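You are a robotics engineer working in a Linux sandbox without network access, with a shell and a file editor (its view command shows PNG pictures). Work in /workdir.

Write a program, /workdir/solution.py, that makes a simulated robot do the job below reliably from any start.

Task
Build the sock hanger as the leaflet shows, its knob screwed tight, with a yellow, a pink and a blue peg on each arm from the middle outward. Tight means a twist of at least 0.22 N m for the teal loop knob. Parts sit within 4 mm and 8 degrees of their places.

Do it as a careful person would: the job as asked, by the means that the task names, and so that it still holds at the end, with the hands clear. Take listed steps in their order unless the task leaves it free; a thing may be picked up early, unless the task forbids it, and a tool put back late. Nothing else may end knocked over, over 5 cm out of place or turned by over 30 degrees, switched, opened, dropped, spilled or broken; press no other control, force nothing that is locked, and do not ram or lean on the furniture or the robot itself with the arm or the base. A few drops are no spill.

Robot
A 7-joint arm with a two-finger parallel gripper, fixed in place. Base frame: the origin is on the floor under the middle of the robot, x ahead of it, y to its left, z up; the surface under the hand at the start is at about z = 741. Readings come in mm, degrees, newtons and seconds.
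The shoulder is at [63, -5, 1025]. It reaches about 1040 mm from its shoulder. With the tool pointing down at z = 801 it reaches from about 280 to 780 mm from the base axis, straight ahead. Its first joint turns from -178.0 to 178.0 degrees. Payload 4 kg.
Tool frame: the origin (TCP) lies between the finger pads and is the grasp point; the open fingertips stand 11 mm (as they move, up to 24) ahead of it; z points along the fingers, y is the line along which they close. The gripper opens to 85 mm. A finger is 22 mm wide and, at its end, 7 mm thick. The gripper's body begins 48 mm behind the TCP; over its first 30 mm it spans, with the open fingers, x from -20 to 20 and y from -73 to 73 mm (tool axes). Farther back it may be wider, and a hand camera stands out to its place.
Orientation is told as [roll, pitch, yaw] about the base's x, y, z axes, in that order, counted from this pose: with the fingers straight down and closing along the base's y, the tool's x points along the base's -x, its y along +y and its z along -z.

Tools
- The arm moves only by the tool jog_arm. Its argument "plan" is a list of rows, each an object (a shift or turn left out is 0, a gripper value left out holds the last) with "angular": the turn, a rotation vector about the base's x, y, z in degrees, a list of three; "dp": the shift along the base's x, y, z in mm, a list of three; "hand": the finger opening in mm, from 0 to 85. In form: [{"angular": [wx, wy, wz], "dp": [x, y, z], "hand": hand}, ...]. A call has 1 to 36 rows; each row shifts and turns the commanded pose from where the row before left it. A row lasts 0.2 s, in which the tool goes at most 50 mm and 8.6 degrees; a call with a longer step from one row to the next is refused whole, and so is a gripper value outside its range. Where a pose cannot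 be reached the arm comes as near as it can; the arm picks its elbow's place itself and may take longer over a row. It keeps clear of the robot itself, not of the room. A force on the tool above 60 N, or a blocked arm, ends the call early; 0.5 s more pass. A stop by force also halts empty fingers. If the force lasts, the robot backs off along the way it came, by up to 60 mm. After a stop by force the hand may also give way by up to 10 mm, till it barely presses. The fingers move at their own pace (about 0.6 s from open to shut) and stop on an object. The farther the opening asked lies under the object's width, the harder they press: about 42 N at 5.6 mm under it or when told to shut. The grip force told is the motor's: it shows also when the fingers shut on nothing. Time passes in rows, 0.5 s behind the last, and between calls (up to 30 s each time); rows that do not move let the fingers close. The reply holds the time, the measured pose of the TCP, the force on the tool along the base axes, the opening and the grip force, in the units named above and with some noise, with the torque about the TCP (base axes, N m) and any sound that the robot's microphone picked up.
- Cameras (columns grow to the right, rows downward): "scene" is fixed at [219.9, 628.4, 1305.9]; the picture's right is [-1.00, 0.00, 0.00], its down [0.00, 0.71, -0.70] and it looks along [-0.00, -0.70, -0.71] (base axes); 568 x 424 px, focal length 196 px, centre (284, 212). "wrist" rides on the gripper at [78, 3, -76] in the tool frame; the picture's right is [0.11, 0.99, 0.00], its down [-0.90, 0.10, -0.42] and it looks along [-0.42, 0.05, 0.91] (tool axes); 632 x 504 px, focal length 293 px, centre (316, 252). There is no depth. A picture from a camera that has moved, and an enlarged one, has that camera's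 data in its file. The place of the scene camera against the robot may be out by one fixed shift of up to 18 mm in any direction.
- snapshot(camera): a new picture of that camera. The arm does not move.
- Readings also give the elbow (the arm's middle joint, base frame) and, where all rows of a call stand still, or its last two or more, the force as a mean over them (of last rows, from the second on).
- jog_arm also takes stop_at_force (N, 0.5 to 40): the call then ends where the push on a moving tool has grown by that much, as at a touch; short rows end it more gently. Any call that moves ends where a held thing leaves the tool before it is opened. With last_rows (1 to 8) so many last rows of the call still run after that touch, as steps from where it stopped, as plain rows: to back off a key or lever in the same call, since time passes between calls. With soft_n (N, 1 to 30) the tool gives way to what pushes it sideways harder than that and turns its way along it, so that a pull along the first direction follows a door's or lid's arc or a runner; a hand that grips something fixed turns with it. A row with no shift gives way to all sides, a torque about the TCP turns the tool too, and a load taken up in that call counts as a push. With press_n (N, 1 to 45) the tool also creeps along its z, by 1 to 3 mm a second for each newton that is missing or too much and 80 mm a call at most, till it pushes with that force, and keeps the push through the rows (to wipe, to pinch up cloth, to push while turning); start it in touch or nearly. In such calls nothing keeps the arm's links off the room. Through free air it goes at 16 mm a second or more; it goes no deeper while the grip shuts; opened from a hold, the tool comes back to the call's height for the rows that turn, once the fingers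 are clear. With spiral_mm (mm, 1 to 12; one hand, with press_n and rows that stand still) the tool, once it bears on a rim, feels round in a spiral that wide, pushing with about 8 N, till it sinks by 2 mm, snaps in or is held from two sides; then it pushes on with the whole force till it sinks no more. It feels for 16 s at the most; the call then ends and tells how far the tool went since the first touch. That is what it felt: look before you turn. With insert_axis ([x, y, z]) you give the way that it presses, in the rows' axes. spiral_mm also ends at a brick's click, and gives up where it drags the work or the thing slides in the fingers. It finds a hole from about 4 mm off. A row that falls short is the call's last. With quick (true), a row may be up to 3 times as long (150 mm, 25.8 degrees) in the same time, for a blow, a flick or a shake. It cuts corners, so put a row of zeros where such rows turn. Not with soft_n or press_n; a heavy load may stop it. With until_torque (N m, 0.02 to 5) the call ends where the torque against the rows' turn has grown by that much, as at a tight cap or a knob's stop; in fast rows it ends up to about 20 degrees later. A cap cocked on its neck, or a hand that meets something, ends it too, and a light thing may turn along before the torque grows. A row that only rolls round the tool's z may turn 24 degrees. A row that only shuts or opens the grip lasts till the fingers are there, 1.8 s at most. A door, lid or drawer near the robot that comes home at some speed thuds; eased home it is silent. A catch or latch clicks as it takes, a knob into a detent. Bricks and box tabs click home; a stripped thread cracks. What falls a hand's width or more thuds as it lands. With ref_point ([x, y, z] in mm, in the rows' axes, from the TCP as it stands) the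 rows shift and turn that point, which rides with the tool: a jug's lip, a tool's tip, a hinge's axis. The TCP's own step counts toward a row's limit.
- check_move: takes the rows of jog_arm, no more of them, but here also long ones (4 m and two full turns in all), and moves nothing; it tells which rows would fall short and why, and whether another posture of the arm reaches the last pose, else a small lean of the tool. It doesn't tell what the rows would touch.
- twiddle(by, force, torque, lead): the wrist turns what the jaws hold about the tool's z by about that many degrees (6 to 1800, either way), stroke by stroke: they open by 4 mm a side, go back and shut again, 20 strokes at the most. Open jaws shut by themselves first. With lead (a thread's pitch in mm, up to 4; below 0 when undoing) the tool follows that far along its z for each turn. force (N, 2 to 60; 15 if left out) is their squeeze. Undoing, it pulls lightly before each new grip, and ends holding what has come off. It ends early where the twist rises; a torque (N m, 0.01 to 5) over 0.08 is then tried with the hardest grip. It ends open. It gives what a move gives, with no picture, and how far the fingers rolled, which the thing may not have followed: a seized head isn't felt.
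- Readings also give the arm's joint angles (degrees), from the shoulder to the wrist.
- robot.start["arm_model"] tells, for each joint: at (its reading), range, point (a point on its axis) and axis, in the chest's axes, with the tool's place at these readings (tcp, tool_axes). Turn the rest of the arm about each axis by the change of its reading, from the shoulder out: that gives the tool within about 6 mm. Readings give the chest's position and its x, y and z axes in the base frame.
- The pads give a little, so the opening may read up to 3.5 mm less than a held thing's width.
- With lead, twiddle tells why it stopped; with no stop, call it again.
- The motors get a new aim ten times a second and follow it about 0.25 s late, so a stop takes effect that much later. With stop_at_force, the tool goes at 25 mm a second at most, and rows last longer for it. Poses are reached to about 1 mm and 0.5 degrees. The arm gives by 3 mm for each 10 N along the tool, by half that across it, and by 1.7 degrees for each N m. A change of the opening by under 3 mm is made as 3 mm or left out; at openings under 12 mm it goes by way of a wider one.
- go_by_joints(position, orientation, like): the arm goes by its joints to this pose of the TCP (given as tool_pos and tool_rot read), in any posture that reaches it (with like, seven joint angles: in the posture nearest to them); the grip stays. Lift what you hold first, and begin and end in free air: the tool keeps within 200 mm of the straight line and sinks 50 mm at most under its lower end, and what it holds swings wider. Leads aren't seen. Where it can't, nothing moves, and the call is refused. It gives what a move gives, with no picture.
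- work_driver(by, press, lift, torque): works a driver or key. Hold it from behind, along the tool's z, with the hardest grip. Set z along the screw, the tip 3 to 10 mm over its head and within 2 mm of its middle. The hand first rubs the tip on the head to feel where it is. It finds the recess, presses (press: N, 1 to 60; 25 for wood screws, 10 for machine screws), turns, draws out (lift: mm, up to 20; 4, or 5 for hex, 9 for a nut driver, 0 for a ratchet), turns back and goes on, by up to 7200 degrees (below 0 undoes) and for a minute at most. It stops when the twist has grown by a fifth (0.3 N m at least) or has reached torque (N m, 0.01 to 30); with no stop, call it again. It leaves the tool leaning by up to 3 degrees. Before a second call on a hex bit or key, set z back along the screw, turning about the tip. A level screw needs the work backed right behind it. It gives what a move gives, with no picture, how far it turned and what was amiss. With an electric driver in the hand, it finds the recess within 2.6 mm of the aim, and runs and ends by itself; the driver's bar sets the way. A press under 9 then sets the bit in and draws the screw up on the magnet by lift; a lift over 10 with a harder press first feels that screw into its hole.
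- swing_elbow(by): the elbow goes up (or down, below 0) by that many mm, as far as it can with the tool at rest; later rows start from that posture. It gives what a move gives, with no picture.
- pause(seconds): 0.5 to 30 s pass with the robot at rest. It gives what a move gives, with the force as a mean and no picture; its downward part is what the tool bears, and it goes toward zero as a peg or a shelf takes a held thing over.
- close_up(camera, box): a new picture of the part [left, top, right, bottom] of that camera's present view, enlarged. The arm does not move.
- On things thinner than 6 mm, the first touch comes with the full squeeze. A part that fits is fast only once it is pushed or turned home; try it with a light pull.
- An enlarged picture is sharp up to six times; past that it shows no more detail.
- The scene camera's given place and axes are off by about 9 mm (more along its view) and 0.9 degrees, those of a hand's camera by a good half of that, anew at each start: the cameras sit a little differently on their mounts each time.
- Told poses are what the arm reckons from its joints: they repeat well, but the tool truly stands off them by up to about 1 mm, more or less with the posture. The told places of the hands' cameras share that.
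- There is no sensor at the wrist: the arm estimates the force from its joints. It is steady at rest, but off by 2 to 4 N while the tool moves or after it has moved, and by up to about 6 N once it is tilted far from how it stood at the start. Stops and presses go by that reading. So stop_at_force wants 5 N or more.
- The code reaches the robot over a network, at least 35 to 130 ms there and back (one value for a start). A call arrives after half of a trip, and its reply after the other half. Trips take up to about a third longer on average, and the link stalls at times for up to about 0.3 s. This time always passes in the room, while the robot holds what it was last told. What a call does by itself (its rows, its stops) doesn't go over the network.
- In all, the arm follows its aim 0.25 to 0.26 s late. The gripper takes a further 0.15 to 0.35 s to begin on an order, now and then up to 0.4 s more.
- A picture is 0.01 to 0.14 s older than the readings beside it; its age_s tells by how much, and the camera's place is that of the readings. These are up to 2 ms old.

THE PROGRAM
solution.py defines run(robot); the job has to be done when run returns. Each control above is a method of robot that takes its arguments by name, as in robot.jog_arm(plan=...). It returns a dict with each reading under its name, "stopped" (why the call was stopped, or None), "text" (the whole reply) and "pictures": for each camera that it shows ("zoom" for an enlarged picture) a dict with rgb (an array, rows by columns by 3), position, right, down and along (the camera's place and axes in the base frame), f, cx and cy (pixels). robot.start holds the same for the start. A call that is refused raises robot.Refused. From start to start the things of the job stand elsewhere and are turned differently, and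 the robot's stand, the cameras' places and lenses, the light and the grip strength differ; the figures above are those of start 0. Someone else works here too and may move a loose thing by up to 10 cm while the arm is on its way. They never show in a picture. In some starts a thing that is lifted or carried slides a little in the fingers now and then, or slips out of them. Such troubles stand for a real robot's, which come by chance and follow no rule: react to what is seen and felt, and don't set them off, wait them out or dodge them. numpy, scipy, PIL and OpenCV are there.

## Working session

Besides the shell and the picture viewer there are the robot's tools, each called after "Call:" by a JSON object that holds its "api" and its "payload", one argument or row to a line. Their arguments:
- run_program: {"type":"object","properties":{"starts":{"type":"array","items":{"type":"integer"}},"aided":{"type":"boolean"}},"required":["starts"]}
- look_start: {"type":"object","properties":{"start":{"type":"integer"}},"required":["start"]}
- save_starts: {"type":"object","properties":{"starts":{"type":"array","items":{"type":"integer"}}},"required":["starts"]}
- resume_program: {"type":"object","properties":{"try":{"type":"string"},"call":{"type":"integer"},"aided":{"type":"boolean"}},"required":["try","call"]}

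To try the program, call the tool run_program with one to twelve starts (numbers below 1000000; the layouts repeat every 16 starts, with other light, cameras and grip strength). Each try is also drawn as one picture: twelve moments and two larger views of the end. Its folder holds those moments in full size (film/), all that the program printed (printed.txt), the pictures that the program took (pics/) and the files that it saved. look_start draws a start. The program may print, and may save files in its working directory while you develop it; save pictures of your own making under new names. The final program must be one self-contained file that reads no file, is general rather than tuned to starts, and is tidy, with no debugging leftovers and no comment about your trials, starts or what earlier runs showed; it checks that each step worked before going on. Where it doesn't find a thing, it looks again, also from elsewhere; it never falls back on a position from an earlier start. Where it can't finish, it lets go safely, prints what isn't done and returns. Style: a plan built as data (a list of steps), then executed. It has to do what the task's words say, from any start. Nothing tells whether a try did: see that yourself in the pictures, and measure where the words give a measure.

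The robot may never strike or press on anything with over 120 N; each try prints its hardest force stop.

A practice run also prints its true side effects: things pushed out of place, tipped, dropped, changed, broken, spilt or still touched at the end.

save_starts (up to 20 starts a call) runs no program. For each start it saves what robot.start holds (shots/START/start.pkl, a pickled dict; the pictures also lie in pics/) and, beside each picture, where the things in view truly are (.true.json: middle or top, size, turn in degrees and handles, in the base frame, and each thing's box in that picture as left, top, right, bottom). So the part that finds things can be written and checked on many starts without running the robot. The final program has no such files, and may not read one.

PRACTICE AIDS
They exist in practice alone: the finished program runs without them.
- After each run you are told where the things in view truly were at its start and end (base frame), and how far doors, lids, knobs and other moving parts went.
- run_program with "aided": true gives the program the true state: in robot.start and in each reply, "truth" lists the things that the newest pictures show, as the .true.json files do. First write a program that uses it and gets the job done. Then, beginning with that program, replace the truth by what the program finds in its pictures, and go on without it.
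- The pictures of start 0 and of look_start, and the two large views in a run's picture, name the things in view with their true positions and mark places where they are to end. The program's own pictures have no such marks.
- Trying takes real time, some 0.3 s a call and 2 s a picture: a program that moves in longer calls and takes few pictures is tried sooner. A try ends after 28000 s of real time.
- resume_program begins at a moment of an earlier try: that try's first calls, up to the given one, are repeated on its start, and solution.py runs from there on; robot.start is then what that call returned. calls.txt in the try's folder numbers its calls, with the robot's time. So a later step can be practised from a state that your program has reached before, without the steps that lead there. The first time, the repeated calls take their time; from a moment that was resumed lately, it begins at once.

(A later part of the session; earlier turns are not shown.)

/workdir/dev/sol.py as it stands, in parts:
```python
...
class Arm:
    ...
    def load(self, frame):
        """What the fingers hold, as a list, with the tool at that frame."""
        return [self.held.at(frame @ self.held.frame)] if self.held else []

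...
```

Call:
{"api": "run_program", "payload": {
  "starts": [32,33,34,35,36,37,38,39,40,41,42,43]
}}

```text
start 32: the program ran to its end; ended at 1378 s after 752 calls; force stops 0; side effects: none; picture: runs/024_start32/film.png
truly, at the start (base frame, mm): sock hanger stand middle [478.0, 185.0, 838.0], turned -121.0 degrees; teal hanger arm middle [538.0, 578.0, 772.0], turned 1.0 degrees; teal hanger arm middle [517.0, 518.0, 772.0], turned -13.0 degrees; teal hanger arm middle [515.0, 463.0, 772.0], turned 0.0 degrees; teal hanger arm middle [493.0, 413.0, 772.0], turned -13.0 degrees; white hub cover middle [664.0, 506.0, 763.0], turned 47.0 degrees; teal loop knob middle [637.0, 412.0, 773.0], turned 55.0 degrees; yellow hanging peg middle [563.0, -141.0, 790.0], turned 71.0 degrees; yellow hanging peg middle [392.0, -140.0, 790.0], turned -116.0 degrees; yellow hanging peg middle [499.0, -71.0, 790.0], turned 73.0 degrees; yellow hanging peg middle [591.0, -49.0, 790.0], turned 73.0 degrees; pink hanging peg middle [420.0, -47.0, 790.0], turned -103.0 degrees; pink hanging peg middle [549.0, -187.0, 790.0], turned 73.0 degrees; pink hanging peg middle [406.0, -94.0, 790.0], turned 66.0 degrees; pink hanging peg middle [513.0, -25.0, 790.0], turned 73.0 degrees; blue hanging peg middle [470.0, -163.0, 790.0], turned 74.0 degrees
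truly, at the end (base frame, mm): sock hanger stand middle [478.0, 185.0, 838.0], turned -122.0 degrees; teal hanger arm middle [566.0, 207.0, 895.0], turned 14.0 degrees; teal hanger arm middle [499.0, 97.0, 895.0], turned -77.0 degrees; teal hanger arm middle [456.0, 274.0, 895.0], turned 104.0 degrees; teal hanger arm middle [389.0, 166.0, 895.0], turned -168.0 degrees; white hub cover middle [478.0, 186.0, 917.0], turned -130.0 degrees; teal loop knob middle [478.0, 185.0, 943.0], turned 77.0 degrees; yellow hanging peg middle [460.0, 256.0, 894.0], turned 104.0 degrees; yellow hanging peg middle [494.0, 115.0, 894.0], turned -77.0 degrees; yellow hanging peg middle [407.0, 170.0, 894.0], turned 12.0 degrees; yellow hanging peg middle [548.0, 202.0, 895.0], turned -166.0 degrees; pink hanging peg middle [451.0, 293.0, 894.0], turned -76.0 degrees; pink hanging peg middle [586.0, 212.0, 894.0], turned -166.0 degrees; pink hanging peg middle [369.0, 162.0, 894.0], turned 13.0 degrees; pink hanging peg middle [503.0, 76.0, 894.0], turned 104.0 degrees; blue hanging peg middle [512.0, 39.0, 894.0], turned 104.0 degrees

start 33: the program ran to its end; ended at 1251 s after 664 calls; force stops 0; side effects: none; picture: runs/024_start33/film.png
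truly, at the start (base frame, mm): sock hanger stand middle [524.0, 89.0, 847.0], turned 6.0 degrees; teal hanger arm middle [533.0, 582.0, 778.0], turned -14.0 degrees; teal hanger arm middle [524.0, 522.0, 778.0], turned 2.0 degrees; teal hanger arm middle [526.0, 458.0, 778.0], turned -3.0 degrees; teal hanger arm middle [515.0, 407.0, 776.0], turned -5.0 degrees; white hub cover middle [681.0, 526.0, 769.0], turned 37.0 degrees; teal loop knob middle [647.0, 432.0, 773.0], turned 109.0 degrees; yellow hanging peg middle [662.0, -212.0, 797.0], turned 79.0 degrees; yellow hanging peg middle [486.0, -228.0, 797.0], turned 79.0 degrees; yellow hanging peg middle [589.0, -147.0, 797.0], turned -93.0 degrees; yellow hanging peg middle [682.0, -115.0, 797.0], turned 79.0 degrees; pink hanging peg middle [506.0, -130.0, 797.0], turned 79.0 degrees; pink hanging peg middle [652.0, -261.0, 797.0], turned 79.0 degrees; pink hanging peg middle [496.0, -179.0, 797.0], turned 79.0 degrees; pink hanging peg middle [599.0, -98.0, 797.0], turned -99.0 degrees; blue hanging peg middle [569.0, -245.0, 797.0], turned 79.0 degrees
truly, at the end (base frame, mm): sock hanger stand middle [524.0, 89.0, 847.0], turned 6.0 degrees; teal hanger arm middle [584.0, 162.0, 906.0], turned 51.0 degrees; teal hanger arm middle [464.0, 15.0, 906.0], turned -129.0 degrees; teal hanger arm middle [597.0, 29.0, 906.0], turned -39.0 degrees; teal hanger arm middle [451.0, 148.0, 906.0], turned 141.0 degrees; white hub cover middle [523.0, 88.0, 928.0], turned 78.0 degrees; teal loop knob middle [524.0, 89.0, 956.0], turned -161.0 degrees; yellow hanging peg middle [477.0, 30.0, 905.0], turned -130.0 degrees; yellow hanging peg middle [571.0, 147.0, 905.0], turned 51.0 degrees; yellow hanging peg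 middle [466.0, 136.0, 905.0], turned -39.0 degrees; yellow hanging peg middle [583.0, 41.0, 905.0], turned -39.0 degrees; pink hanging peg middle [435.0, 160.0, 905.0], turned 140.0 degrees; pink hanging peg middle [614.0, 17.0, 905.0], turned -39.0 degrees; pink hanging peg middle [597.0, 178.0, 905.0], turned 51.0 degrees; pink hanging peg middle [451.0, -1.0, 905.0], turned -129.0 degrees; blue hanging peg middle [403.0, 186.0, 905.0], turned 141.0 degrees

start 34: the program ran to its end; ended at 1472 s after 793 calls; force stops 0; side effects: none; picture: runs/024_start34/film.png
truly, at the start (base frame, mm): sock hanger stand middle [590.0, 281.0, 836.0], turned -66.0 degrees; teal hanger arm middle [556.0, 718.0, 772.0], turned -4.0 degrees; teal hanger arm middle [549.0, 660.0, 772.0], turned 7.0 degrees; teal hanger arm middle [560.0, 616.0, 772.0], turned 1.0 degrees; teal hanger arm middle [498.0, 557.0, 770.0], turned -23.0 degrees; white hub cover middle [695.0, 676.0, 763.0], turned 34.0 degrees; teal loop knob middle [701.0, 459.0, 764.0], turned -1.0 degrees; yellow hanging peg middle [601.0, -68.0, 790.0], turned 93.0 degrees; yellow hanging peg middle [445.0, -122.0, 790.0], turned 92.0 degrees; yellow hanging peg middle [520.0, -25.0, 790.0], turned -79.0 degrees; yellow hanging peg middle [597.0, 25.0, 790.0], turned 98.0 degrees; pink hanging peg middle [440.0, -29.0, 790.0], turned 93.0 degrees; pink hanging peg middle [603.0, -115.0, 790.0], turned 93.0 degrees; pink hanging peg middle [442.0, -75.0, 790.0], turned -85.0 degrees; pink hanging peg middle [517.0, 21.0, 790.0], turned 93.0 degrees; blue hanging peg middle [524.0, -119.0, 790.0], turned 95.0 degrees
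truly, at the end (base frame, mm): sock hanger stand middle [591.0, 281.0, 836.0], turned -68.0 degrees; teal hanger arm middle [556.0, 200.0, 891.0], turned -114.0 degrees; teal hanger arm middle [672.0, 246.0, 892.0], turned -23.0 degrees; teal hanger arm middle [627.0, 362.0, 891.0], turned 66.0 degrees; teal hanger arm middle [511.0, 318.0, 892.0], turned 155.0 degrees; white hub cover middle [592.0, 281.0, 912.0], turned -88.0 degrees; teal loop knob middle [591.0, 281.0, 938.0], turned 19.0 degrees; yellow hanging peg middle [564.0, 217.0, 891.0], turned -114.0 degrees; yellow hanging peg middle [528.0, 310.0, 891.0], turned 155.0 degrees; yellow hanging peg middle [619.0, 346.0, 891.0], turned 66.0 degrees; yellow hanging peg middle [656.0, 252.0, 891.0], turned 156.0 degrees; pink hanging peg middle [549.0, 183.0, 891.0], turned -114.0 degrees; pink hanging peg middle [634.0, 381.0, 891.0], turned 66.0 degrees; pink hanging peg middle [493.0, 326.0, 891.0], turned -25.0 degrees; pink hanging peg middle [691.0, 238.0, 891.0], turned -24.0 degrees; blue hanging peg middle [533.0, 149.0, 891.0], turned -114.0 degrees

start 35: the program ran to its end; ended at 1305 s after 695 calls; force stops 0; side effects: none; picture: runs/024_start35/film.png
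truly, at the start (base frame, mm): sock hanger stand middle [571.0, 194.0, 843.0], turned -110.0 degrees; teal hanger arm middle [452.0, 603.0, 777.0], turned 21.0 degrees; teal hanger arm middle [464.0, 552.0, 777.0], turned 33.0 degrees; teal hanger arm middle [488.0, 508.0, 777.0], turned 25.0 degrees; teal hanger arm middle [492.0, 456.0, 777.0], turned 15.0 degrees; white hub cover middle [597.0, 617.0, 768.0], turned -112.0 degrees; teal loop knob middle [611.0, 480.0, 772.0], turned 12.0 degrees; yellow hanging peg middle [591.0, -106.0, 795.0], turned 69.0 degrees; yellow hanging peg middle [423.0, -117.0, 795.0], turned 78.0 degrees; yellow hanging peg middle [523.0, -42.0, 795.0], turned 78.0 degrees; yellow hanging peg middle [612.0, -13.0, 795.0], turned 78.0 degrees; pink hanging peg middle [444.0, -24.0, 795.0], turned 87.0 degrees; pink hanging peg middle [581.0, -152.0, 795.0], turned -93.0 degrees; pink hanging peg middle [433.0, -71.0, 795.0], turned -111.0 degrees; pink hanging peg middle [533.0, 5.0, 795.0], turned 78.0 degrees; blue hanging peg middle [502.0, -134.0, 795.0], turned 78.0 degrees
truly, at the end (base frame, mm): sock hanger stand middle [574.0, 195.0, 843.0], turned -115.0 degrees; teal hanger arm middle [542.0, 279.0, 899.0], turned 110.0 degrees; teal hanger arm middle [658.0, 227.0, 899.0], turned 21.0 degrees; teal hanger arm middle [605.0, 112.0, 899.0], turned -69.0 degrees; teal hanger arm middle [490.0, 164.0, 899.0], turned -159.0 degrees; white hub cover middle [573.0, 194.0, 920.0], turned -74.0 degrees; teal loop knob middle [574.0, 195.0, 946.0], turned -72.0 degrees; yellow hanging peg middle [508.0, 170.0, 898.0], turned -159.0 degrees; yellow hanging peg middle [641.0, 221.0, 898.0], turned 20.0 degrees; yellow hanging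 peg middle [549.0, 262.0, 898.0], turned 110.0 degrees; yellow hanging peg middle [599.0, 128.0, 898.0], turned -70.0 degrees; pink hanging peg middle [612.0, 93.0, 898.0], turned 110.0 degrees; pink hanging peg middle [675.0, 235.0, 898.0], turned -159.0 degrees; pink hanging peg middle [472.0, 157.0, 898.0], turned 21.0 degrees; pink hanging peg middle [535.0, 297.0, 898.0], turned 110.0 degrees; blue hanging peg middle [437.0, 143.0, 898.0], turned -159.0 degrees

start 36: the program ran to its end; ended at 1479 s after 797 calls; force stops 0; side effects: none; picture: runs/024_start36/film.png
truly, at the start (base frame, mm): sock hanger stand middle [628.0, 326.0, 848.0], turned 115.0 degrees; teal hanger arm middle [595.0, 648.0, 780.0], turned 0.0 degrees; teal hanger arm middle [588.0, 601.0, 780.0], turned -6.0 degrees; teal hanger arm middle [590.0, 539.0, 780.0], turned 0.0 degrees; teal hanger arm middle [579.0, 486.0, 780.0], turned -2.0 degrees; white hub cover middle [732.0, 597.0, 771.0], turned -101.0 degrees; teal loop knob middle [729.0, 496.0, 782.0], turned -85.0 degrees; yellow hanging peg middle [696.0, -48.0, 799.0], turned 84.0 degrees; yellow hanging peg middle [526.0, -78.0, 799.0], turned -106.0 degrees; yellow hanging peg middle [619.0, 9.0, 799.0], turned 84.0 degrees; yellow hanging peg middle [706.0, 48.0, 799.0], turned 87.0 degrees; pink hanging peg middle [536.0, 19.0, 799.0], turned 84.0 degrees; pink hanging peg middle [690.0, -97.0, 799.0], turned 84.0 degrees; pink hanging peg middle [531.0, -30.0, 799.0], turned 84.0 degrees; pink hanging peg middle [624.0, 58.0, 799.0], turned -105.0 degrees; blue hanging peg middle [608.0, -87.0, 799.0], turned -99.0 degrees
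truly, at the end (base frame, mm): sock hanger stand middle [627.0, 325.0, 848.0], turned 113.0 degrees; teal hanger arm middle [590.0, 241.0, 905.0], turned -114.0 degrees; teal hanger arm middle [712.0, 291.0, 905.0], turned -22.0 degrees; teal hanger arm middle [663.0, 410.0, 905.0], turned 67.0 degrees; teal hanger arm middle [542.0, 361.0, 905.0], turned 157.0 degrees; white hub cover middle [626.0, 325.0, 927.0], turned 171.0 degrees; teal loop knob middle [627.0, 325.0, 954.0], turned -70.0 degrees; yellow hanging peg middle [597.0, 258.0, 904.0], turned 66.0 degrees; yellow hanging peg middle [655.0, 393.0, 904.0], turned 67.0 degrees; yellow hanging peg middle [694.0, 299.0, 904.0], turned -22.0 degrees; yellow hanging peg middle [559.0, 353.0, 904.0], turned 157.0 degrees; pink hanging peg middle [731.0, 284.0, 904.0], turned -22.0 degrees; pink hanging peg middle [523.0, 368.0, 904.0], turned 157.0 degrees; pink hanging peg middle [672.0, 429.0, 904.0], turned -112.0 degrees; pink hanging peg middle [582.0, 223.0, 904.0], turned -114.0 degrees; blue hanging peg middle [686.0, 464.0, 904.0], turned 68.0 degrees

start 37: the program ran to its end; ended at 1423 s after 796 calls; force stops 0; side effects: none; picture: runs/024_start37/film.png
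truly, at the start (base frame, mm): sock hanger stand middle [584.0, 210.0, 845.0], turned 109.0 degrees; teal hanger arm middle [509.0, 648.0, 761.0], turned 105.0 degrees; teal hanger arm middle [523.0, 540.0, 780.0], turned -18.0 degrees; teal hanger arm middle [523.0, 484.0, 780.0], turned -6.0 degrees; teal hanger arm middle [488.0, 396.0, 761.0], turned -149.0 degrees; white hub cover middle [676.0, 542.0, 770.0], turned -77.0 degrees; teal loop knob middle [653.0, 434.0, 775.0], turned -126.0 degrees; yellow hanging peg middle [673.0, -145.0, 798.0], turned 85.0 degrees; yellow hanging peg middle [506.0, -177.0, 798.0], turned 92.0 degrees; yellow hanging peg middle [596.0, -90.0, 798.0], turned 75.0 degrees; yellow hanging peg middle [681.0, -50.0, 798.0], turned -86.0 degrees; pink hanging peg middle [515.0, -82.0, 798.0], turned -97.0 degrees; pink hanging peg middle [668.0, -193.0, 798.0], turned 78.0 degrees; pink hanging peg middle [511.0, -130.0, 798.0], turned 75.0 degrees; pink hanging peg middle [601.0, -42.0, 798.0], turned 89.0 degrees; blue hanging peg middle [587.0, -185.0, 798.0], turned 79.0 degrees
truly, at the end (base frame, mm): sock hanger stand middle [585.0, 210.0, 845.0], turned 108.0 degrees; teal hanger arm middle [665.0, 170.0, 902.0], turned -26.0 degrees; teal hanger arm middle [626.0, 291.0, 902.0], turned 63.0 degrees; teal hanger arm middle [504.0, 250.0, 902.0], turned 154.0 degrees; teal hanger arm middle [545.0, 129.0, 902.0], turned -115.0 degrees; white hub cover middle [585.0, 211.0, 923.0], turned 149.0 degrees; teal loop knob middle [585.0, 210.0, 950.0], turned -57.0 degrees; yellow hanging peg middle [554.0, 145.0, 901.0], turned -116.0 degrees; yellow hanging peg middle [617.0, 275.0, 901.0], turned 63.0 degrees; yellow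 hanging peg middle [521.0, 242.0, 901.0], turned 154.0 degrees; yellow hanging peg middle [649.0, 179.0, 901.0], turned 153.0 degrees; pink hanging peg middle [537.0, 111.0, 901.0], turned 63.0 degrees; pink hanging peg middle [635.0, 309.0, 901.0], turned 62.0 degrees; pink hanging peg middle [486.0, 259.0, 901.0], turned 154.0 degrees; pink hanging peg middle [684.0, 161.0, 901.0], turned 154.0 degrees; blue hanging peg middle [520.0, 77.0, 901.0], turned 64.0 degrees
solution.py:1863: UserWarning: Gimbal lock detected. Setting third angle to zero since it is not possible to uniquely determine all angles.
  note("take", part.kind, part.frame, "grip", grip.frame, grip.width, grip.cost, self.planner.play(part, grip))  #D
solution.py:2006: UserWarning: Gimbal lock detected. Setting third angle to zero since it is not possible to uniquely determine all angles.
  note("set down", move.goal.frame)  #D

start 38: the program ran to its end; ended at 1366 s after 765 calls; force stops 0; side effects: none; picture: runs/024_start38/film.png
truly, at the start (base frame, mm): sock hanger stand middle [379.0, 140.0, 826.0], turned 168.0 degrees; teal hanger arm middle [362.0, 540.0, 761.0], turned 4.0 degrees; teal hanger arm middle [479.0, 523.0, 759.0], turned -156.0 degrees; teal hanger arm middle [373.0, 409.0, 751.0], turned -24.0 degrees; white hub cover middle [490.0, 604.0, 752.0], turned -2.0 degrees; teal loop knob middle [501.0, 464.0, 756.0], turned -77.0 degrees; yellow hanging peg middle [561.0, -50.0, 779.0], turned 115.0 degrees; yellow hanging peg middle [434.0, -161.0, 779.0], turned 115.0 degrees; yellow hanging peg middle [468.0, -41.0, 779.0], turned 115.0 degrees; yellow hanging peg middle [521.0, 36.0, 779.0], turned 115.0 degrees; pink hanging peg middle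 [394.0, -75.0, 779.0], turned 115.0 degrees; pink hanging peg middle [581.0, -93.0, 779.0], turned 115.0 degrees; pink hanging peg middle [414.0, -118.0, 779.0], turned 115.0 degrees; pink hanging peg middle [448.0, 2.0, 779.0], turned -65.0 degrees; blue hanging peg middle [508.0, -127.0, 779.0], turned 110.0 degrees; blue hanging peg middle [541.0, -7.0, 779.0], turned -69.0 degrees
truly, at the end (base frame, mm): sock hanger stand middle [380.0, 140.0, 826.0], turned 168.0 degrees; teal hanger arm middle [427.0, 64.0, 882.0], turned -58.0 degrees; teal hanger arm middle [304.0, 92.0, 882.0], turned -148.0 degrees; teal hanger arm middle [331.0, 215.0, 882.0], turned 124.0 degrees; teal hanger arm middle [455.0, 189.0, 882.0], turned 33.0 degrees; white hub cover middle [380.0, 140.0, 904.0], turned 43.0 degrees; teal loop knob middle [380.0, 140.0, 930.0], turned -149.0 degrees; yellow hanging peg middle [417.0, 80.0, 882.0], turned 122.0 degrees; yellow hanging peg middle [340.0, 200.0, 881.0], turned 124.0 degrees; yellow hanging peg middle [320.0, 102.0, 881.0], turned -148.0 degrees; yellow hanging peg middle [440.0, 180.0, 881.0], turned 33.0 degrees; pink hanging peg middle [288.0, 82.0, 882.0], turned 33.0 degrees; pink hanging peg middle [319.0, 231.0, 881.0], turned 123.0 degrees; pink hanging peg middle [437.0, 47.0, 882.0], turned 122.0 degrees; pink hanging peg middle [473.0, 200.0, 882.0], turned -148.0 degrees; blue hanging peg middle [298.0, 263.0, 881.0], turned 124.0 degrees

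start 39: the program ran to its end; ended at 1203 s after 671 calls; force stops 0; side effects: none; picture: runs/024_start39/film.png
truly, at the start (base frame, mm): sock hanger stand middle [439.0, 232.0, 836.0], turned 162.0 degrees; teal hanger arm middle [399.0, 541.0, 769.0], turned 8.0 degrees; teal hanger arm middle [406.0, 488.0, 769.0], turned 8.0 degrees; teal hanger arm middle [408.0, 435.0, 769.0], turned 1.0 degrees; teal hanger arm middle [416.0, 387.0, 769.0], turned 4.0 degrees; white hub cover middle [548.0, 528.0, 760.0], turned -85.0 degrees; teal loop knob middle [573.0, 390.0, 765.0], turned -83.0 degrees; yellow hanging peg middle [592.0, -75.0, 787.0], turned 97.0 degrees; yellow hanging peg middle [437.0, -144.0, 787.0], turned 97.0 degrees; yellow hanging peg middle [505.0, -38.0, 787.0], turned 97.0 degrees; yellow hanging peg middle [580.0, 20.0, 787.0], turned 89.0 degrees; pink hanging peg middle [424.0, -48.0, 787.0], turned 97.0 degrees; pink hanging peg middle [599.0, -123.0, 787.0], turned -84.0 degrees; pink hanging peg middle [430.0, -96.0, 787.0], turned 97.0 degrees; pink hanging peg middle [499.0, 10.0, 787.0], turned 106.0 degrees; blue hanging peg middle [518.0, -133.0, 787.0], turned 97.0 degrees
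truly, at the end (base frame, mm): sock hanger stand middle [440.0, 232.0, 836.0], turned 160.0 degrees; teal hanger arm middle [358.0, 195.0, 892.0], turned -155.0 degrees; teal hanger arm middle [479.0, 150.0, 892.0], turned -64.0 degrees; teal hanger arm middle [522.0, 272.0, 892.0], turned 26.0 degrees; teal hanger arm middle [403.0, 315.0, 892.0], turned 113.0 degrees; white hub cover middle [441.0, 232.0, 914.0], turned -28.0 degrees; teal loop knob middle [440.0, 232.0, 940.0], turned 34.0 degrees; yellow hanging peg middle [411.0, 299.0, 891.0], turned 114.0 degrees; yellow hanging peg middle [471.0, 167.0, 891.0], turned 115.0 degrees; yellow hanging peg middle [374.0, 202.0, 891.0], turned 24.0 degrees; yellow hanging peg middle [505.0, 263.0, 891.0], turned -154.0 degrees; pink hanging peg middle [340.0, 187.0, 891.0], turned 25.0 degrees; pink hanging peg middle [540.0, 280.0, 891.0], turned 26.0 degrees; pink hanging peg middle [396.0, 334.0, 891.0], turned 114.0 degrees; pink hanging peg middle [487.0, 133.0, 891.0], turned 115.0 degrees; blue hanging peg middle [305.0, 171.0, 891.0], turned 25.0 degrees

start 40: the program ran to its end; ended at 1462 s after 807 calls; force stops 0; side effects: none; picture: runs/024_start40/film.png
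truly, at the start (base frame, mm): sock hanger stand middle [514.0, 283.0, 849.0], turned -147.0 degrees; teal hanger arm middle [522.0, 666.0, 779.0], turned -8.0 degrees; teal hanger arm middle [532.0, 609.0, 781.0], turned 4.0 degrees; teal hanger arm middle [513.0, 553.0, 781.0], turned -8.0 degrees; teal hanger arm middle [511.0, 498.0, 781.0], turned -18.0 degrees; white hub cover middle [674.0, 608.0, 771.0], turned -95.0 degrees; teal loop knob middle [667.0, 511.0, 782.0], turned -80.0 degrees; yellow hanging peg middle [561.0, -86.0, 800.0], turned 97.0 degrees; yellow hanging peg middle [390.0, -130.0, 800.0], turned 83.0 degrees; yellow hanging peg middle [478.0, -34.0, 800.0], turned -94.0 degrees; yellow hanging peg middle [564.0, 13.0, 800.0], turned -98.0 degrees; pink hanging peg middle [393.0, -31.0, 800.0], turned 97.0 degrees; pink hanging peg middle [559.0, -136.0, 800.0], turned -97.0 degrees; pink hanging peg middle [391.0, -80.0, 800.0], turned 94.0 degrees; pink hanging peg middle [479.0, 16.0, 800.0], turned 88.0 degrees; blue hanging peg middle [474.0, -133.0, 800.0], turned 98.0 degrees
truly, at the end (base frame, mm): sock hanger stand middle [514.0, 283.0, 849.0], turned -148.0 degrees; teal hanger arm middle [606.0, 262.0, 908.0], turned -13.0 degrees; teal hanger arm middle [535.0, 375.0, 908.0], turned 77.0 degrees; teal hanger arm middle [494.0, 191.0, 908.0], turned -102.0 degrees; teal hanger arm middle [422.0, 304.0, 908.0], turned 167.0 degrees; white hub cover middle [514.0, 282.0, 930.0], turned 148.0 degrees; teal loop knob middle [514.0, 283.0, 958.0], turned 143.0 degrees; yellow hanging peg middle [441.0, 300.0, 907.0], turned 167.0 degrees; yellow hanging peg middle [587.0, 267.0, 907.0], turned 167.0 degrees; yellow hanging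 peg middle [498.0, 210.0, 907.0], turned -103.0 degrees; yellow hanging peg middle [532.0, 356.0, 907.0], turned 77.0 degrees; pink hanging peg middle [625.0, 257.0, 907.0], turned 167.0 degrees; pink hanging peg middle [539.0, 395.0, 907.0], turned 78.0 degrees; pink hanging peg middle [489.0, 171.0, 907.0], turned 78.0 degrees; pink hanging peg middle [402.0, 309.0, 907.0], turned 167.0 degrees; blue hanging peg middle [549.0, 434.0, 907.0], turned -103.0 degrees

start 41: the program ran to its end; ended at 1361 s after 749 calls; force stops 0; side effects: none; picture: runs/024_start41/film.png
truly, at the start (base frame, mm): sock hanger stand middle [545.0, 180.0, 829.0], turned 30.0 degrees; teal hanger arm middle [582.0, 606.0, 745.0], turned -10.0 degrees; teal hanger arm middle [541.0, 536.0, 762.0], turned -6.0 degrees; teal hanger arm middle [526.0, 482.0, 762.0], turned -17.0 degrees; teal hanger arm middle [522.0, 403.0, 757.0], turned 1.0 degrees; white hub cover middle [680.0, 510.0, 753.0], turned 0.0 degrees; teal loop knob middle [661.0, 411.0, 763.0], turned 48.0 degrees; yellow hanging peg middle [729.0, -46.0, 780.0], turned 97.0 degrees; yellow hanging peg middle [585.0, -139.0, 780.0], turned -65.0 degrees; yellow hanging peg middle [636.0, -23.0, 780.0], turned -83.0 degrees; yellow hanging peg middle [701.0, 47.0, 780.0], turned 105.0 degrees; pink hanging peg middle [557.0, -46.0, 780.0], turned 97.0 degrees; pink hanging peg middle [742.0, -92.0, 780.0], turned 106.0 degrees; pink hanging peg middle [571.0, -92.0, 780.0], turned -71.0 degrees; pink hanging peg middle [623.0, 24.0, 780.0], turned 106.0 degrees; blue hanging peg middle [664.0, -116.0, 780.0], turned 106.0 degrees
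truly, at the end (base frame, mm): sock hanger stand middle [545.0, 181.0, 829.0], turned 29.0 degrees; teal hanger arm middle [633.0, 156.0, 886.0], turned -16.0 degrees; teal hanger arm middle [522.0, 93.0, 886.0], turned -105.0 degrees; teal hanger arm middle [458.0, 208.0, 886.0], turned 162.0 degrees; teal hanger arm middle [570.0, 268.0, 886.0], turned 75.0 degrees; white hub cover middle [545.0, 181.0, 907.0], turned 57.0 degrees; teal loop knob middle [545.0, 181.0, 934.0], turned 85.0 degrees; yellow hanging peg middle [477.0, 202.0, 885.0], turned -17.0 degrees; yellow hanging peg middle [615.0, 162.0, 885.0], turned -16.0 degrees; yellow hanging peg middle [526.0, 112.0, 885.0], turned -105.0 degrees; yellow hanging peg middle [565.0, 251.0, 885.0], turned -106.0 degrees; pink hanging peg middle [440.0, 214.0, 885.0], turned -18.0 degrees; pink hanging peg middle [653.0, 150.0, 885.0], turned 165.0 degrees; pink hanging peg middle [517.0, 74.0, 885.0], turned -106.0 degrees; pink hanging peg middle [576.0, 287.0, 885.0], turned -106.0 degrees; blue hanging peg middle [690.0, 140.0, 885.0], turned 164.0 degrees

start 42: the program ran to its end; ended at 2008 s after 1104 calls; force stops 0; side effects: none; picture: runs/024_start42/film.png
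truly, at the start (base frame, mm): sock hanger stand middle [611.0, 244.0, 834.0], turned -148.0 degrees; teal hanger arm middle [507.0, 657.0, 751.0], turned 144.0 degrees; teal hanger arm middle [538.0, 550.0, 770.0], turned -4.0 degrees; teal hanger arm middle [542.0, 493.0, 770.0], turned 0.0 degrees; teal hanger arm middle [530.0, 446.0, 770.0], turned -4.0 degrees; white hub cover middle [680.0, 559.0, 761.0], turned -54.0 degrees; teal loop knob middle [666.0, 441.0, 765.0], turned -148.0 degrees; yellow hanging peg middle [655.0, -96.0, 787.0], turned 80.0 degrees; yellow hanging peg middle [497.0, -144.0, 787.0], turned 90.0 degrees; yellow hanging peg middle [575.0, -50.0, 787.0], turned -80.0 degrees; yellow hanging peg middle [654.0, -4.0, 787.0], turned 90.0 degrees; pink hanging peg middle [496.0, -51.0, 787.0], turned 90.0 degrees; pink hanging peg middle [655.0, -143.0, 787.0], turned -100.0 degrees; pink hanging peg middle [497.0, -97.0, 787.0], turned -94.0 degrees; pink hanging peg middle [575.0, -4.0, 787.0], turned -93.0 degrees; blue hanging peg middle [576.0, -143.0, 787.0], turned 86.0 degrees
truly, at the end (base frame, mm): sock hanger stand middle [611.0, 243.0, 834.0], turned -153.0 degrees; teal hanger arm middle [694.0, 214.0, 888.0], turned -20.0 degrees; teal hanger arm middle [638.0, 326.0, 888.0], turned 73.0 degrees; teal hanger arm middle [527.0, 268.0, 888.0], turned 163.0 degrees; teal hanger arm middle [583.0, 160.0, 888.0], turned -109.0 degrees; white hub cover middle [611.0, 243.0, 909.0], turned 6.0 degrees; teal loop knob middle [611.0, 243.0, 935.0], turned -16.0 degrees; yellow hanging peg middle [633.0, 310.0, 888.0], turned -108.0 degrees; yellow hanging peg middle [545.0, 263.0, 888.0], turned 163.0 degrees; yellow hanging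 peg middle [589.0, 177.0, 888.0], turned -109.0 degrees; yellow hanging peg middle [677.0, 220.0, 888.0], turned 162.0 degrees; pink hanging peg middle [576.0, 142.0, 888.0], turned 72.0 degrees; pink hanging peg middle [712.0, 207.0, 888.0], turned -20.0 degrees; pink hanging peg middle [509.0, 274.0, 888.0], turned -16.0 degrees; pink hanging peg middle [644.0, 345.0, 888.0], turned 73.0 degrees; blue hanging peg middle [565.0, 107.0, 888.0], turned 71.0 degrees
solution.py:1863: UserWarning: Gimbal lock detected. Setting third angle to zero since it is not possible to uniquely determine all angles.
  note("take", part.kind, part.frame, "grip", grip.frame, grip.width, grip.cost, self.planner.play(part, grip))  #D
solution.py:2006: UserWarning: Gimbal lock detected. Setting third angle to zero since it is not possible to uniquely determine all angles.
  note("set down", move.goal.frame)  #D

start 43: the program ran to its end; ended at 1835 s after 916 calls; force stops 0; side effects: none; picture: runs/024_start43/film.png
truly, at the start (base frame, mm): sock hanger stand middle [462.0, 345.0, 841.0], turned 47.0 degrees; teal hanger arm middle [483.0, 744.0, 752.0], turned 105.0 degrees; teal hanger arm middle [520.0, 644.0, 772.0], turned 19.0 degrees; teal hanger arm middle [521.0, 589.0, 772.0], turned 19.0 degrees; teal hanger arm middle [546.0, 529.0, 772.0], turned 22.0 degrees; white hub cover middle [660.0, 694.0, 762.0], turned 61.0 degrees; teal loop knob middle [675.0, 558.0, 767.0], turned -164.0 degrees; yellow hanging peg middle [607.0, -38.0, 791.0], turned 80.0 degrees; yellow hanging peg middle [430.0, -32.0, 791.0], turned -102.0 degrees; yellow hanging peg middle [542.0, 36.0, 791.0], turned 72.0 degrees; pink hanging peg middle [461.0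, 63.0, 791.0], turned -117.0 degrees; pink hanging peg middle [591.0, -85.0, 791.0], turned 62.0 degrees; pink hanging peg middle [445.0, 16.0, 791.0], turned 81.0 degrees; pink hanging peg middle [557.0, 84.0, 791.0], turned 72.0 degrees; blue hanging peg middle [510.0, -59.0, 791.0], turned -115.0 degrees; blue hanging peg middle [622.0, 9.0, 791.0], turned 63.0 degrees
truly, at the end (base frame, mm): sock hanger stand middle [462.0, 345.0, 841.0], turned 46.0 degrees; teal hanger arm middle [368.0, 345.0, 899.0], turned 180.0 degrees; teal hanger arm middle [460.0, 439.0, 900.0], turned 92.0 degrees; teal hanger arm middle [557.0, 346.0, 899.0], turned 1.0 degrees; teal hanger arm middle [463.0, 251.0, 899.0], turned -90.0 degrees; white hub cover middle [462.0, 346.0, 922.0], turned 85.0 degrees; teal loop knob middle [462.0, 345.0, 950.0], turned -135.0 degrees; yellow hanging peg middle [461.0, 420.0, 899.0], turned -88.0 degrees; yellow hanging peg middle [463.0, 271.0, 899.0], turned -90.0 degrees; yellow hanging peg middle [388.0, 346.0, 898.0], turned 0.0 degrees; yellow hanging peg middle [538.0, 346.0, 899.0], turned -179.0 degrees; pink hanging peg middle [348.0, 346.0, 898.0], turned -180.0 degrees; pink hanging peg middle [577.0, 346.0, 898.0], turned -180.0 degrees; pink hanging peg middle [463.0, 231.0, 899.0], turned 91.0 degrees; pink hanging peg middle [459.0, 460.0, 899.0], turned -88.0 degrees; blue hanging peg middle [458.0, 500.0, 899.0], turned -88.0 degrees
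solution.py:2006: UserWarning: Gimbal lock detected. Setting third angle to zero since it is not possible to uniquely determine all angles.
  note("set down", move.goal.frame)  #D
```

```bash
cd /workdir; cat dev/sum.sh; sh dev/sum.sh 024 | cut -c1-200
```

```text
for d in $(ls -d runs/$1_start* | sort -V); do echo "== $d"; grep -hE "Trying|Stopped|built|CRASH|Error|not clear|Looking" $d/out.txt | sed -E 's/Trying again to [^,]*, as/!/; s/Not done.*//' | tr '\n' ' ' | cut -c1-${2:-520}; echo; done
== runs/024_start32
[52] ! the arm slipped out of the fingers. [480] ! the pink peg slipped out of the fingers. [749] The hanger is built. 

== runs/024_start33
[662] The hanger is built. 

== runs/024_start34
[98] ! the arm does not lie as expected. [791] The hanger is built. 

== runs/024_start35
[692] The hanger is built. 

== runs/024_start36
[794] The hanger is built. 

== runs/024_start37
[171] ! the cover does not lie as expected. [793] The hanger is built. 

== runs/024_start38
[763] The hanger is built. 

== runs/024_start39
[669] The hanger is built. 

== runs/024_start40
[236] ! the knob does not lie as expected. [804] The hanger is built. 

== runs/024_start41
[747] The hanger is built. 

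== runs/024_start42
[612] ! the knob does not get tight. [1102] The hanger is built. 

== runs/024_start43
[57] ! the fingers did not get the arm. [914] The hanger is built. 
```

```bash
cd /workdir && grep -H "twists" runs/024_start*/out.txt | cut -c1-250; ls runs/024_start42 runs/024_start42/film; awk -F'[][]' '$2>=330 && $2<660' runs/024_start42/out.txt | cut -c1-200 | head -120
```

```text
runs/024_start32/out.txt:[288] twists [0.34 0.44] [-0.27  0.51  0.64]
runs/024_start33/out.txt:[235] twists [0.38 0.43] [ 1.42 -0.55  1.15]
runs/024_start34/out.txt:[355] twists [0.27 0.34 0.32 0.46] [-0.5  -0.28 -1.22]
runs/024_start35/out.txt:[260] twists [0.16 0.29 0.44] [-2.02 -0.64 -0.29]
runs/024_start36/out.txt:[322] twists [0.3  0.08 0.32 0.46] [0.62 1.51 0.51]
runs/024_start37/out.txt:[345] twists [0.09 0.21 0.18 0.44 0.22 0.26 0.35] [-2.89 -0.3  -1.27]
runs/024_start38/out.txt:[359] twists [0.07 0.3  0.31 0.33 0.32 0.22 0.46] [ 0.97 -0.07 -1.98]
runs/024_start39/out.txt:[261] twists [0.3  0.39 0.36] [-1.71  3.42  0.53]
runs/024_start40/out.txt:[383] twists [0.2  0.41 0.21 0.19 0.36 0.33 0.22 0.32 0.22 0.34] [ 0.46 -2.3  -1.23]
runs/024_start41/out.txt:[288] twists [0.39 0.31 0.49] [ 0.71 -0.7  -0.72]
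runs/024_start42/out.txt:[603] twists [ 0.33  0.16  0.28  0.34  0.28  0.35  0.19  0.24  0.2   0.15  0.16  0.27  0.33  0.17  0.32 -0.13  0.12  0.01  0.13  0.12  0.14  0.28  0.11  0.25  0.33  0.31  0.23  0.24  0.15  0.16] [ 0.03 -1.02  1.52]
runs/024_start42/out.txt:[674] twists [0.28 0.11 0.24 0.62] [1.42 0.41 0.39]
runs/024_start43/out.txt:[455] twists [0.26 0.32 0.38 0.44] [0.03 0.59 0.74]
runs/024_start42:
calls.txt
film
film.png
log.pkl
out.txt
pics
printed.txt
solution.py
state1025.pkl
state1058.pkl
state111.pkl
state141.pkl
state170.pkl
state196.pkl
state224.pkl
state251.pkl
state277.pkl
state304.pkl
state335.pkl
state621.pkl
state686.pkl
state716.pkl
state749.pkl
state784.pkl
state815.pkl
state82.pkl
state848.pkl
state878.pkl
state923.pkl
state958.pkl
state992.pkl

runs/024_start42/film:
00_0s.png
01_53s.png
02_90s.png
03_166s.png
04_294s.png
05_451s.png
06_618s.png
07_923s.png
08_1137s.png
09_1400s.png
10_1636s.png
11_2008s.png
[330]   entered 6 [-0.87 -0.8  -5.21] [ 0.45 -1.83 -0.79]
[332]   held [ 0.   0.   0.  -0.1 -0.6 -0.2] 0.90 31.20 
[332]   down 1 [-1.   0.6  2.5 -0.1 -0.5 -0.6] [-0.87 -0.45  3.25]
[335]   sighting knob [-1.1  0.3  2.5 -0.2 -1.  -0.1] 0.94
[335] SAVED tighten
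[340]   by joints [23.4, 45.9, -1.8, 28.1, 1.5, 106.1, 53.1] [ 23.91  45.71   0.    28.4   -0.   105.88  53.28] None
[342]   hanger [-0.6 -0.  -0.   0.  -0.   0.3] 0.96
[344]   seen [-0.1  0.4  0.2  0.  -0.  -0.7] 0.92
[356]   wring [-0.27  0.12] -0.21
[367]   wring [-0.18 -0.03  0.03 -0.16  0.13  0.16 -0.02 -0.11  0.06] -0.10
[377]   wring [-0.14 -0.11 -0.24 -0.07 -0.06 -0.07 -0.03  0.32] 0.04
[388]   wring [-0.01  0.22  0.07  0.17  0.08  0.07  0.06  0.15  0.32] -0.02
[393]   wring [-0.17  0.13  0.27] -0.01
[397]   wring [-0.21  0.27] -0.08
[406]   wring [-0.17  0.06  0.15  0.19  0.08  0.11  0.26] 0.07
[417]   wring [ 0.12  0.18  0.19  0.13  0.15 -0.02  0.11 -0.08  0.28] 0.04
[423]   wring [-0.11  0.16  0.21  0.27] 0.07
[434]   wring [-0.02  0.13  0.19  0.11  0.07  0.05  0.25  0.1   0.01] -0.14
[440]   wring [-0.08  0.19  0.22  0.34] 0.18
[446]   wring [-0.17  0.14  0.07  0.28] 0.01
[451]   wring [-0.02  0.22  0.37] 0.04
[462]   wring [-0.13  0.14  0.22  0.23 -0.01  0.11  0.01  0.06 -0.02] -0.19
[467]   wring [-0.3   0.05  0.24] -0.08
[478]   wring [-0.13  0.13  0.1   0.16 -0.08  0.13  0.17  0.   -0.06] 0.07
[489]   wring [ 0.02  0.33 -0.12  0.04  0.2   0.05  0.06  0.02  0.  ] -0.12
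[500]   wring [-0.16  0.07  0.12  0.14  0.21  0.16 -0.06  0.   -0.04] -0.05
[511]   wring [-0.12  0.05  0.09  0.19  0.19  0.01  0.21  0.02  0.05] -0.08
[522]   wring [-0.07  0.12  0.14  0.16  0.01  0.04  0.05  0.1  -0.06] -0.18
[533]   wring [ 0.08  0.32  0.11  0.1   0.23  0.11 -0.04  0.03  0.17] 0.03
[538]   wring [-0.24  0.06  0.35] 0.07
[549]   wring [-0.03  0.24 -0.1   0.03  0.07 -0.01  0.09 -0.04  0.03] -0.08
[555]   wring [-0.15  0.03  0.08  0.23] -0.02
[561]   wring [-0.13  0.24  0.18  0.25] -0.08
[567]   wring [-0.17  0.16  0.17  0.22] -0.09
[574]   wring [-0.15  0.15  0.16  0.02  0.24] 0.01
[581]   wring [-0.18  0.16  0.1   0.03  0.32] 0.08
[592]   wring [-0.03  0.19  0.25  0.15  0.1  -0.06  0.08  0.   -0.04] -0.19
[603]   wring [-0.1   0.2  -0.02  0.12  0.11  0.11  0.19  0.01  0.01] -0.15
[603] twists [ 0.33  0.16  0.28  0.34  0.28  0.35  0.19  0.24  0.2   0.15  0.16  0.27  0.33  0.17  0.32 -0.13  0.12  0.01  0.13  0.12  0.14  0.28  0.11  0.25  0.33  0.31  0.23  0.24  0.15  0.16] [ 0.0
[608]   hanger [-0.6  0.2 -0.  -0.  -0.  -2.8] 0.61
[612] Trying again to screw the knob tight, as the knob does not get tight.
[614]   hanger [-0.2  0.3 -0.   0.  -0.  -0. ] 0.86
[621] SAVED tighten
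[625]   hanger [ 0.  -0.3 -0.  -0.  -0.   0. ] 0.91
[627]   seen [ 0.1 -0.5  0.4 -0.   0.   2.9] 0.88
[641]   wring [-0.16  0.03  0.01  0.15  0.12  0.18  0.23] -0.05
[652]   wring [-0.16  0.05 -0.12  0.   -0.04 -0.03 -0.01  0.11  0.08] -0.03
```

```bash
cd /workdir && grep -n -i "knob" src/10_shapes.py; grep -n "def knob_shape" -A22 src/10_shapes.py; grep -n "def knob_kind" -A32 src/15_kinds.py; cat dev/t51.py; python3 - <<'E'
import pickle,numpy as np
for s in range(32,44):
    L=pickle.load(open(f'/workdir/runs/024_start{s}/log.pkl','rb'))
    tw=[i for i,e in enumerate(L) if e[0]=='twiddle']
    print(s,tw,[ (L[i+2][2].get('grasp_force'),L[i+2][2].get('opening')) for i in tw[-1:]], [L[i][2]['text'].split('\n')[-2:] for i in tw][-1])
E
```

```text
132:KNOB_RADIUS, KNOB_HEIGHT, KNOB_CHAMFER, KNOB_LEAD_IN = 16.3, 20.75, 2.0, 8.0
178:def knob_shape(scale):
179:    body = hull_of(scale, circle(KNOB_RADIUS, 0), circle(KNOB_RADIUS, KNOB_HEIGHT - KNOB_CHAMFER),
180:                   circle(KNOB_RADIUS - KNOB_CHAMFER, KNOB_HEIGHT))
178:def knob_shape(scale):
179-    body = hull_of(scale, circle(KNOB_RADIUS, 0), circle(KNOB_RADIUS, KNOB_HEIGHT - KNOB_CHAMFER),
180-                   circle(KNOB_RADIUS - KNOB_CHAMFER, KNOB_HEIGHT))
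181-    wire = circle(LOOP_WIRE, 0, 10) + (LOOP_RADIUS, 0, 0)
182-    cuts = [carry(shift(z=LOOP_HEIGHT) @ turn(y=a), wire) for a in range(0, 361, 20)]
183-    return Shape("teal", [body] + [hull_of(scale, *pair) for pair in zip(cuts, cuts[1:])])
184-
185-
186-def peg_shape(scale, colour):
187-    head = []
188-    for a in np.radians((0, 30, 60, 85)):
189-        inset, rise = HEAD_ROUNDING * (1 - np.cos(a)), HEAD_ROUNDING * (1 - np.sin(a))
190-        head += [rectangle(HEAD_THICKNESS - 2 * inset, HEAD_WIDTH - 2 * inset, z, 0, HEAD_ROUNDING - inset)
191-                 for z in (rise, HEAD_HEIGHT - rise)]
192-    root, neck, waist, jaw, tip = (rectangle(SHANK_THICKNESS, width, -depth) for width, depth in (
193-        (SHANK_WIDTH, -1), (SHANK_WIDTH, NECK_LENGTH), (WAIST_WIDTH, WAIST_DEPTH), (JAW_WIDTH, JAW_DEPTH),
194-        (TIP_WIDTH, SHANK_LENGTH)))
195-    return Shape(colour, [hull_of(scale, *head), hull_of(scale, root, neck, waist - UP / 2),
196-                          hull_of(scale, waist + UP / 2, jaw, tip)], distinct=True)
197-
198-
199-def mat_shape(scale, bars, width, height):
200-    """A dark mat on its board, with wooden bars across it."""
114:def knob_kind(scale):
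115-    width, length = 2 * scale * KNOB_RADIUS, scale * (LOOP_HEIGHT + LOOP_RADIUS + LOOP_WIRE)
116-    lying, firm, holds = turn(y=90), [], []
117-    for spin in ALL_ROUND:
118-        firm += grips(turn(z=spin) @ shift(z=4), width, (0, 12, 24))
119-        for z, cost in ((2, 0), (6, 0.5)):
120-            firm += grips(turn(z=spin) @ shift(-5, 0, z), width, STEEP, cost)
121-        holds += grips(turn(z=spin) @ shift(-5, 0, 10), width, (*STEEP, 62), 2)
122-        for past, z, cost in ((10, 10, 0), (4, 10, 1.5), (4, 16, 2)):
123-            holds += grips(turn(z=spin) @ shift(past, 0, z) @ inverse(lying), width, BOTH_WAYS, cost)
124-        holds += skew_grips(turn(z=spin) @ shift(10, 0, 10) @ inverse(lying), width, (20,), 6)
125-        for past, aside in ((9, 0), (4, 0), (4, -6), (4, 6)):
126-            holds += grips(turn(z=spin) @ shift(past, aside, length / 2) @ inverse(lying) @ turn(z=90), length, (0,), 2 + abs(aside) / 6)
127-    return Kind(knob_shape(scale), [(turn(), 28)] + [(lying @ turn(z=a), 22) for a in (0, 60, 120)], 15,
128-                [turn(z=a) for a in (36, 72, 108, 144)], ALL_ROUND, firm, holds, [Lie(turn(), turn()), Lie(lying, lying, 2)])
129-
130-
131-def peg_kind(scale, colour):
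132-    thickness, width, lying = scale * HEAD_THICKNESS, scale * HEAD_WIDTH, turn(y=90)
133-    firm = grips(turn(z=90) @ shift(z=2.5), thickness, BOTH_WAYS) + grips(shift(z=2.5), width, BOTH_WAYS, 1)
134-    for spin in (0, 180):
135-        firm += grips(turn(z=spin + 90) @ shift(-8, 0, 0), thickness, STEEP, 2)
136-        firm += grips(turn(z=spin) @ shift(-12, 0, -7.5), width, (35, 45), 2)
137-        for side, across, down in ((0, width, 4), (90, thickness, 6)):
138-            firm += grips(turn(z=spin + side) @ shift(down, 0, HEAD_HEIGHT / 2) @ inverse(lying), across, (*BOTH_WAYS, -53, 53), 4)
139-    for grip in firm:
140-        grip.cost += end_on(grip.frame) * (7 if grip.width == width else 1.5)
141-    holds = []
142-    for floor in (turn(z=spin) @ shift(4) @ inverse(lying) for spin in (0, 180)):
143-        waist = shift(z=-scale * WAIST_DEPTH) @ floor, scale * JAW_WIDTH
144-        ends = shift(z=scale * (HEAD_HEIGHT - SHANK_LENGTH) / 2) @ floor @ turn(z=90), scale * (HEAD_HEIGHT + SHANK_LENGTH)
145-        holds += grips(*waist, BOTH_WAYS, 5) + grips(*ends, (*BOTH_WAYS, -6, 6), 6)
146-        holds += skew_grips(*waist, (15, 30, 45), 8) + skew_grips(*ends, (12,), 9)
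import pickle,glob,sys,os,numpy as np
rows=[]
for d in sorted(sum((glob.glob('/workdir/runs/%s_start*'%r) for r in sys.argv[1:]),[])):
    L=pickle.load(open(d+'/log.pkl','rb')); tw=[i for i,l in enumerate(L) if l[0]=='twiddle']
    if not tw: continue
    seq=[]; F=0; s=int(d.split('start')[1])
    for i in range(tw[0]-1,len(L)):
        r=L[i][2]; T={t['name'].split()[-1]:t for t in r.get('truth') or ()}
        if r.get('opening',0)>80: break
        F=max(F,r.get('grasp_force',0))
        h=[x['hand'] for x in L[i][1].get('plan',[]) if 'hand' in x]
        if 'knob' in T and 'stand' in T and (i in tw or i==tw[0]-1 or (h and h[0]>0)):
            seq.append('%d%s'%((T['knob']['yaw']-T['stand']['yaw'])%360,'(%.2f)'%(L[i-1][2]['wrist_torque'][2]-r['wrist_torque'][2]) if h and 'wrist_torque' in L[i-1][2] else ''))
    rows.append((s%16,os.path.basename(d),'F %.0f'%F,*seq))
for r in sorted(rows): print(*r)
32 [271, 272, 273] [(38.2, 32.4)] ['strokes: 5', 'stopped: the twist at the wrist rose to the torque asked for']
33 [213, 214, 215, 216] [(25.3, 33.5)] ['strokes: 4', 'stopped: the twist at the wrist rose to the torque asked for']
34 [315, 316, 317] [(37.8, 31.2)] ['strokes: 6', 'stopped: the twist at the wrist rose to the torque asked for']
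35 [230, 231, 232, 233] [(34.4, 31.4)] ['strokes: 4', 'stopped: the twist at the wrist rose to the torque asked for']
36 [286, 287, 288] [(34.4, 32.9)] ['strokes: 5', 'stopped: the twist at the wrist rose to the torque asked for']
37 [291, 292, 293] [(26.1, 32.3)] ['strokes: 6', 'stopped: the twist at the wrist rose to the torque asked for']
38 [290, 291, 292] [(27.2, 32.3)] ['strokes: 4', 'stopped: the twist at the wrist rose to the torque asked for']
39 [227, 228, 229] [(29.8, 32.4)] ['strokes: 6', 'stopped: the twist at the wrist rose to the torque asked for']
40 [292, 293, 294] [(22.9, 33.6)] ['strokes: 4', 'stopped: the twist at the wrist rose to the torque asked for']
41 [258, 259, 260] [(36.9, 32.8)] ['strokes: 5', 'stopped: the twist at the wrist rose to the torque asked for']
42 [349, 350, 351, 352, 632] [(19.3, 31.7)] ['strokes: 2', 'stopped: the twist at the wrist rose to the torque asked for']
43 [429, 430, 431, 432] [(26.9, 33.6)] ['strokes: 2', 'stopped: the twist at the wrist rose to the torque asked for']
```

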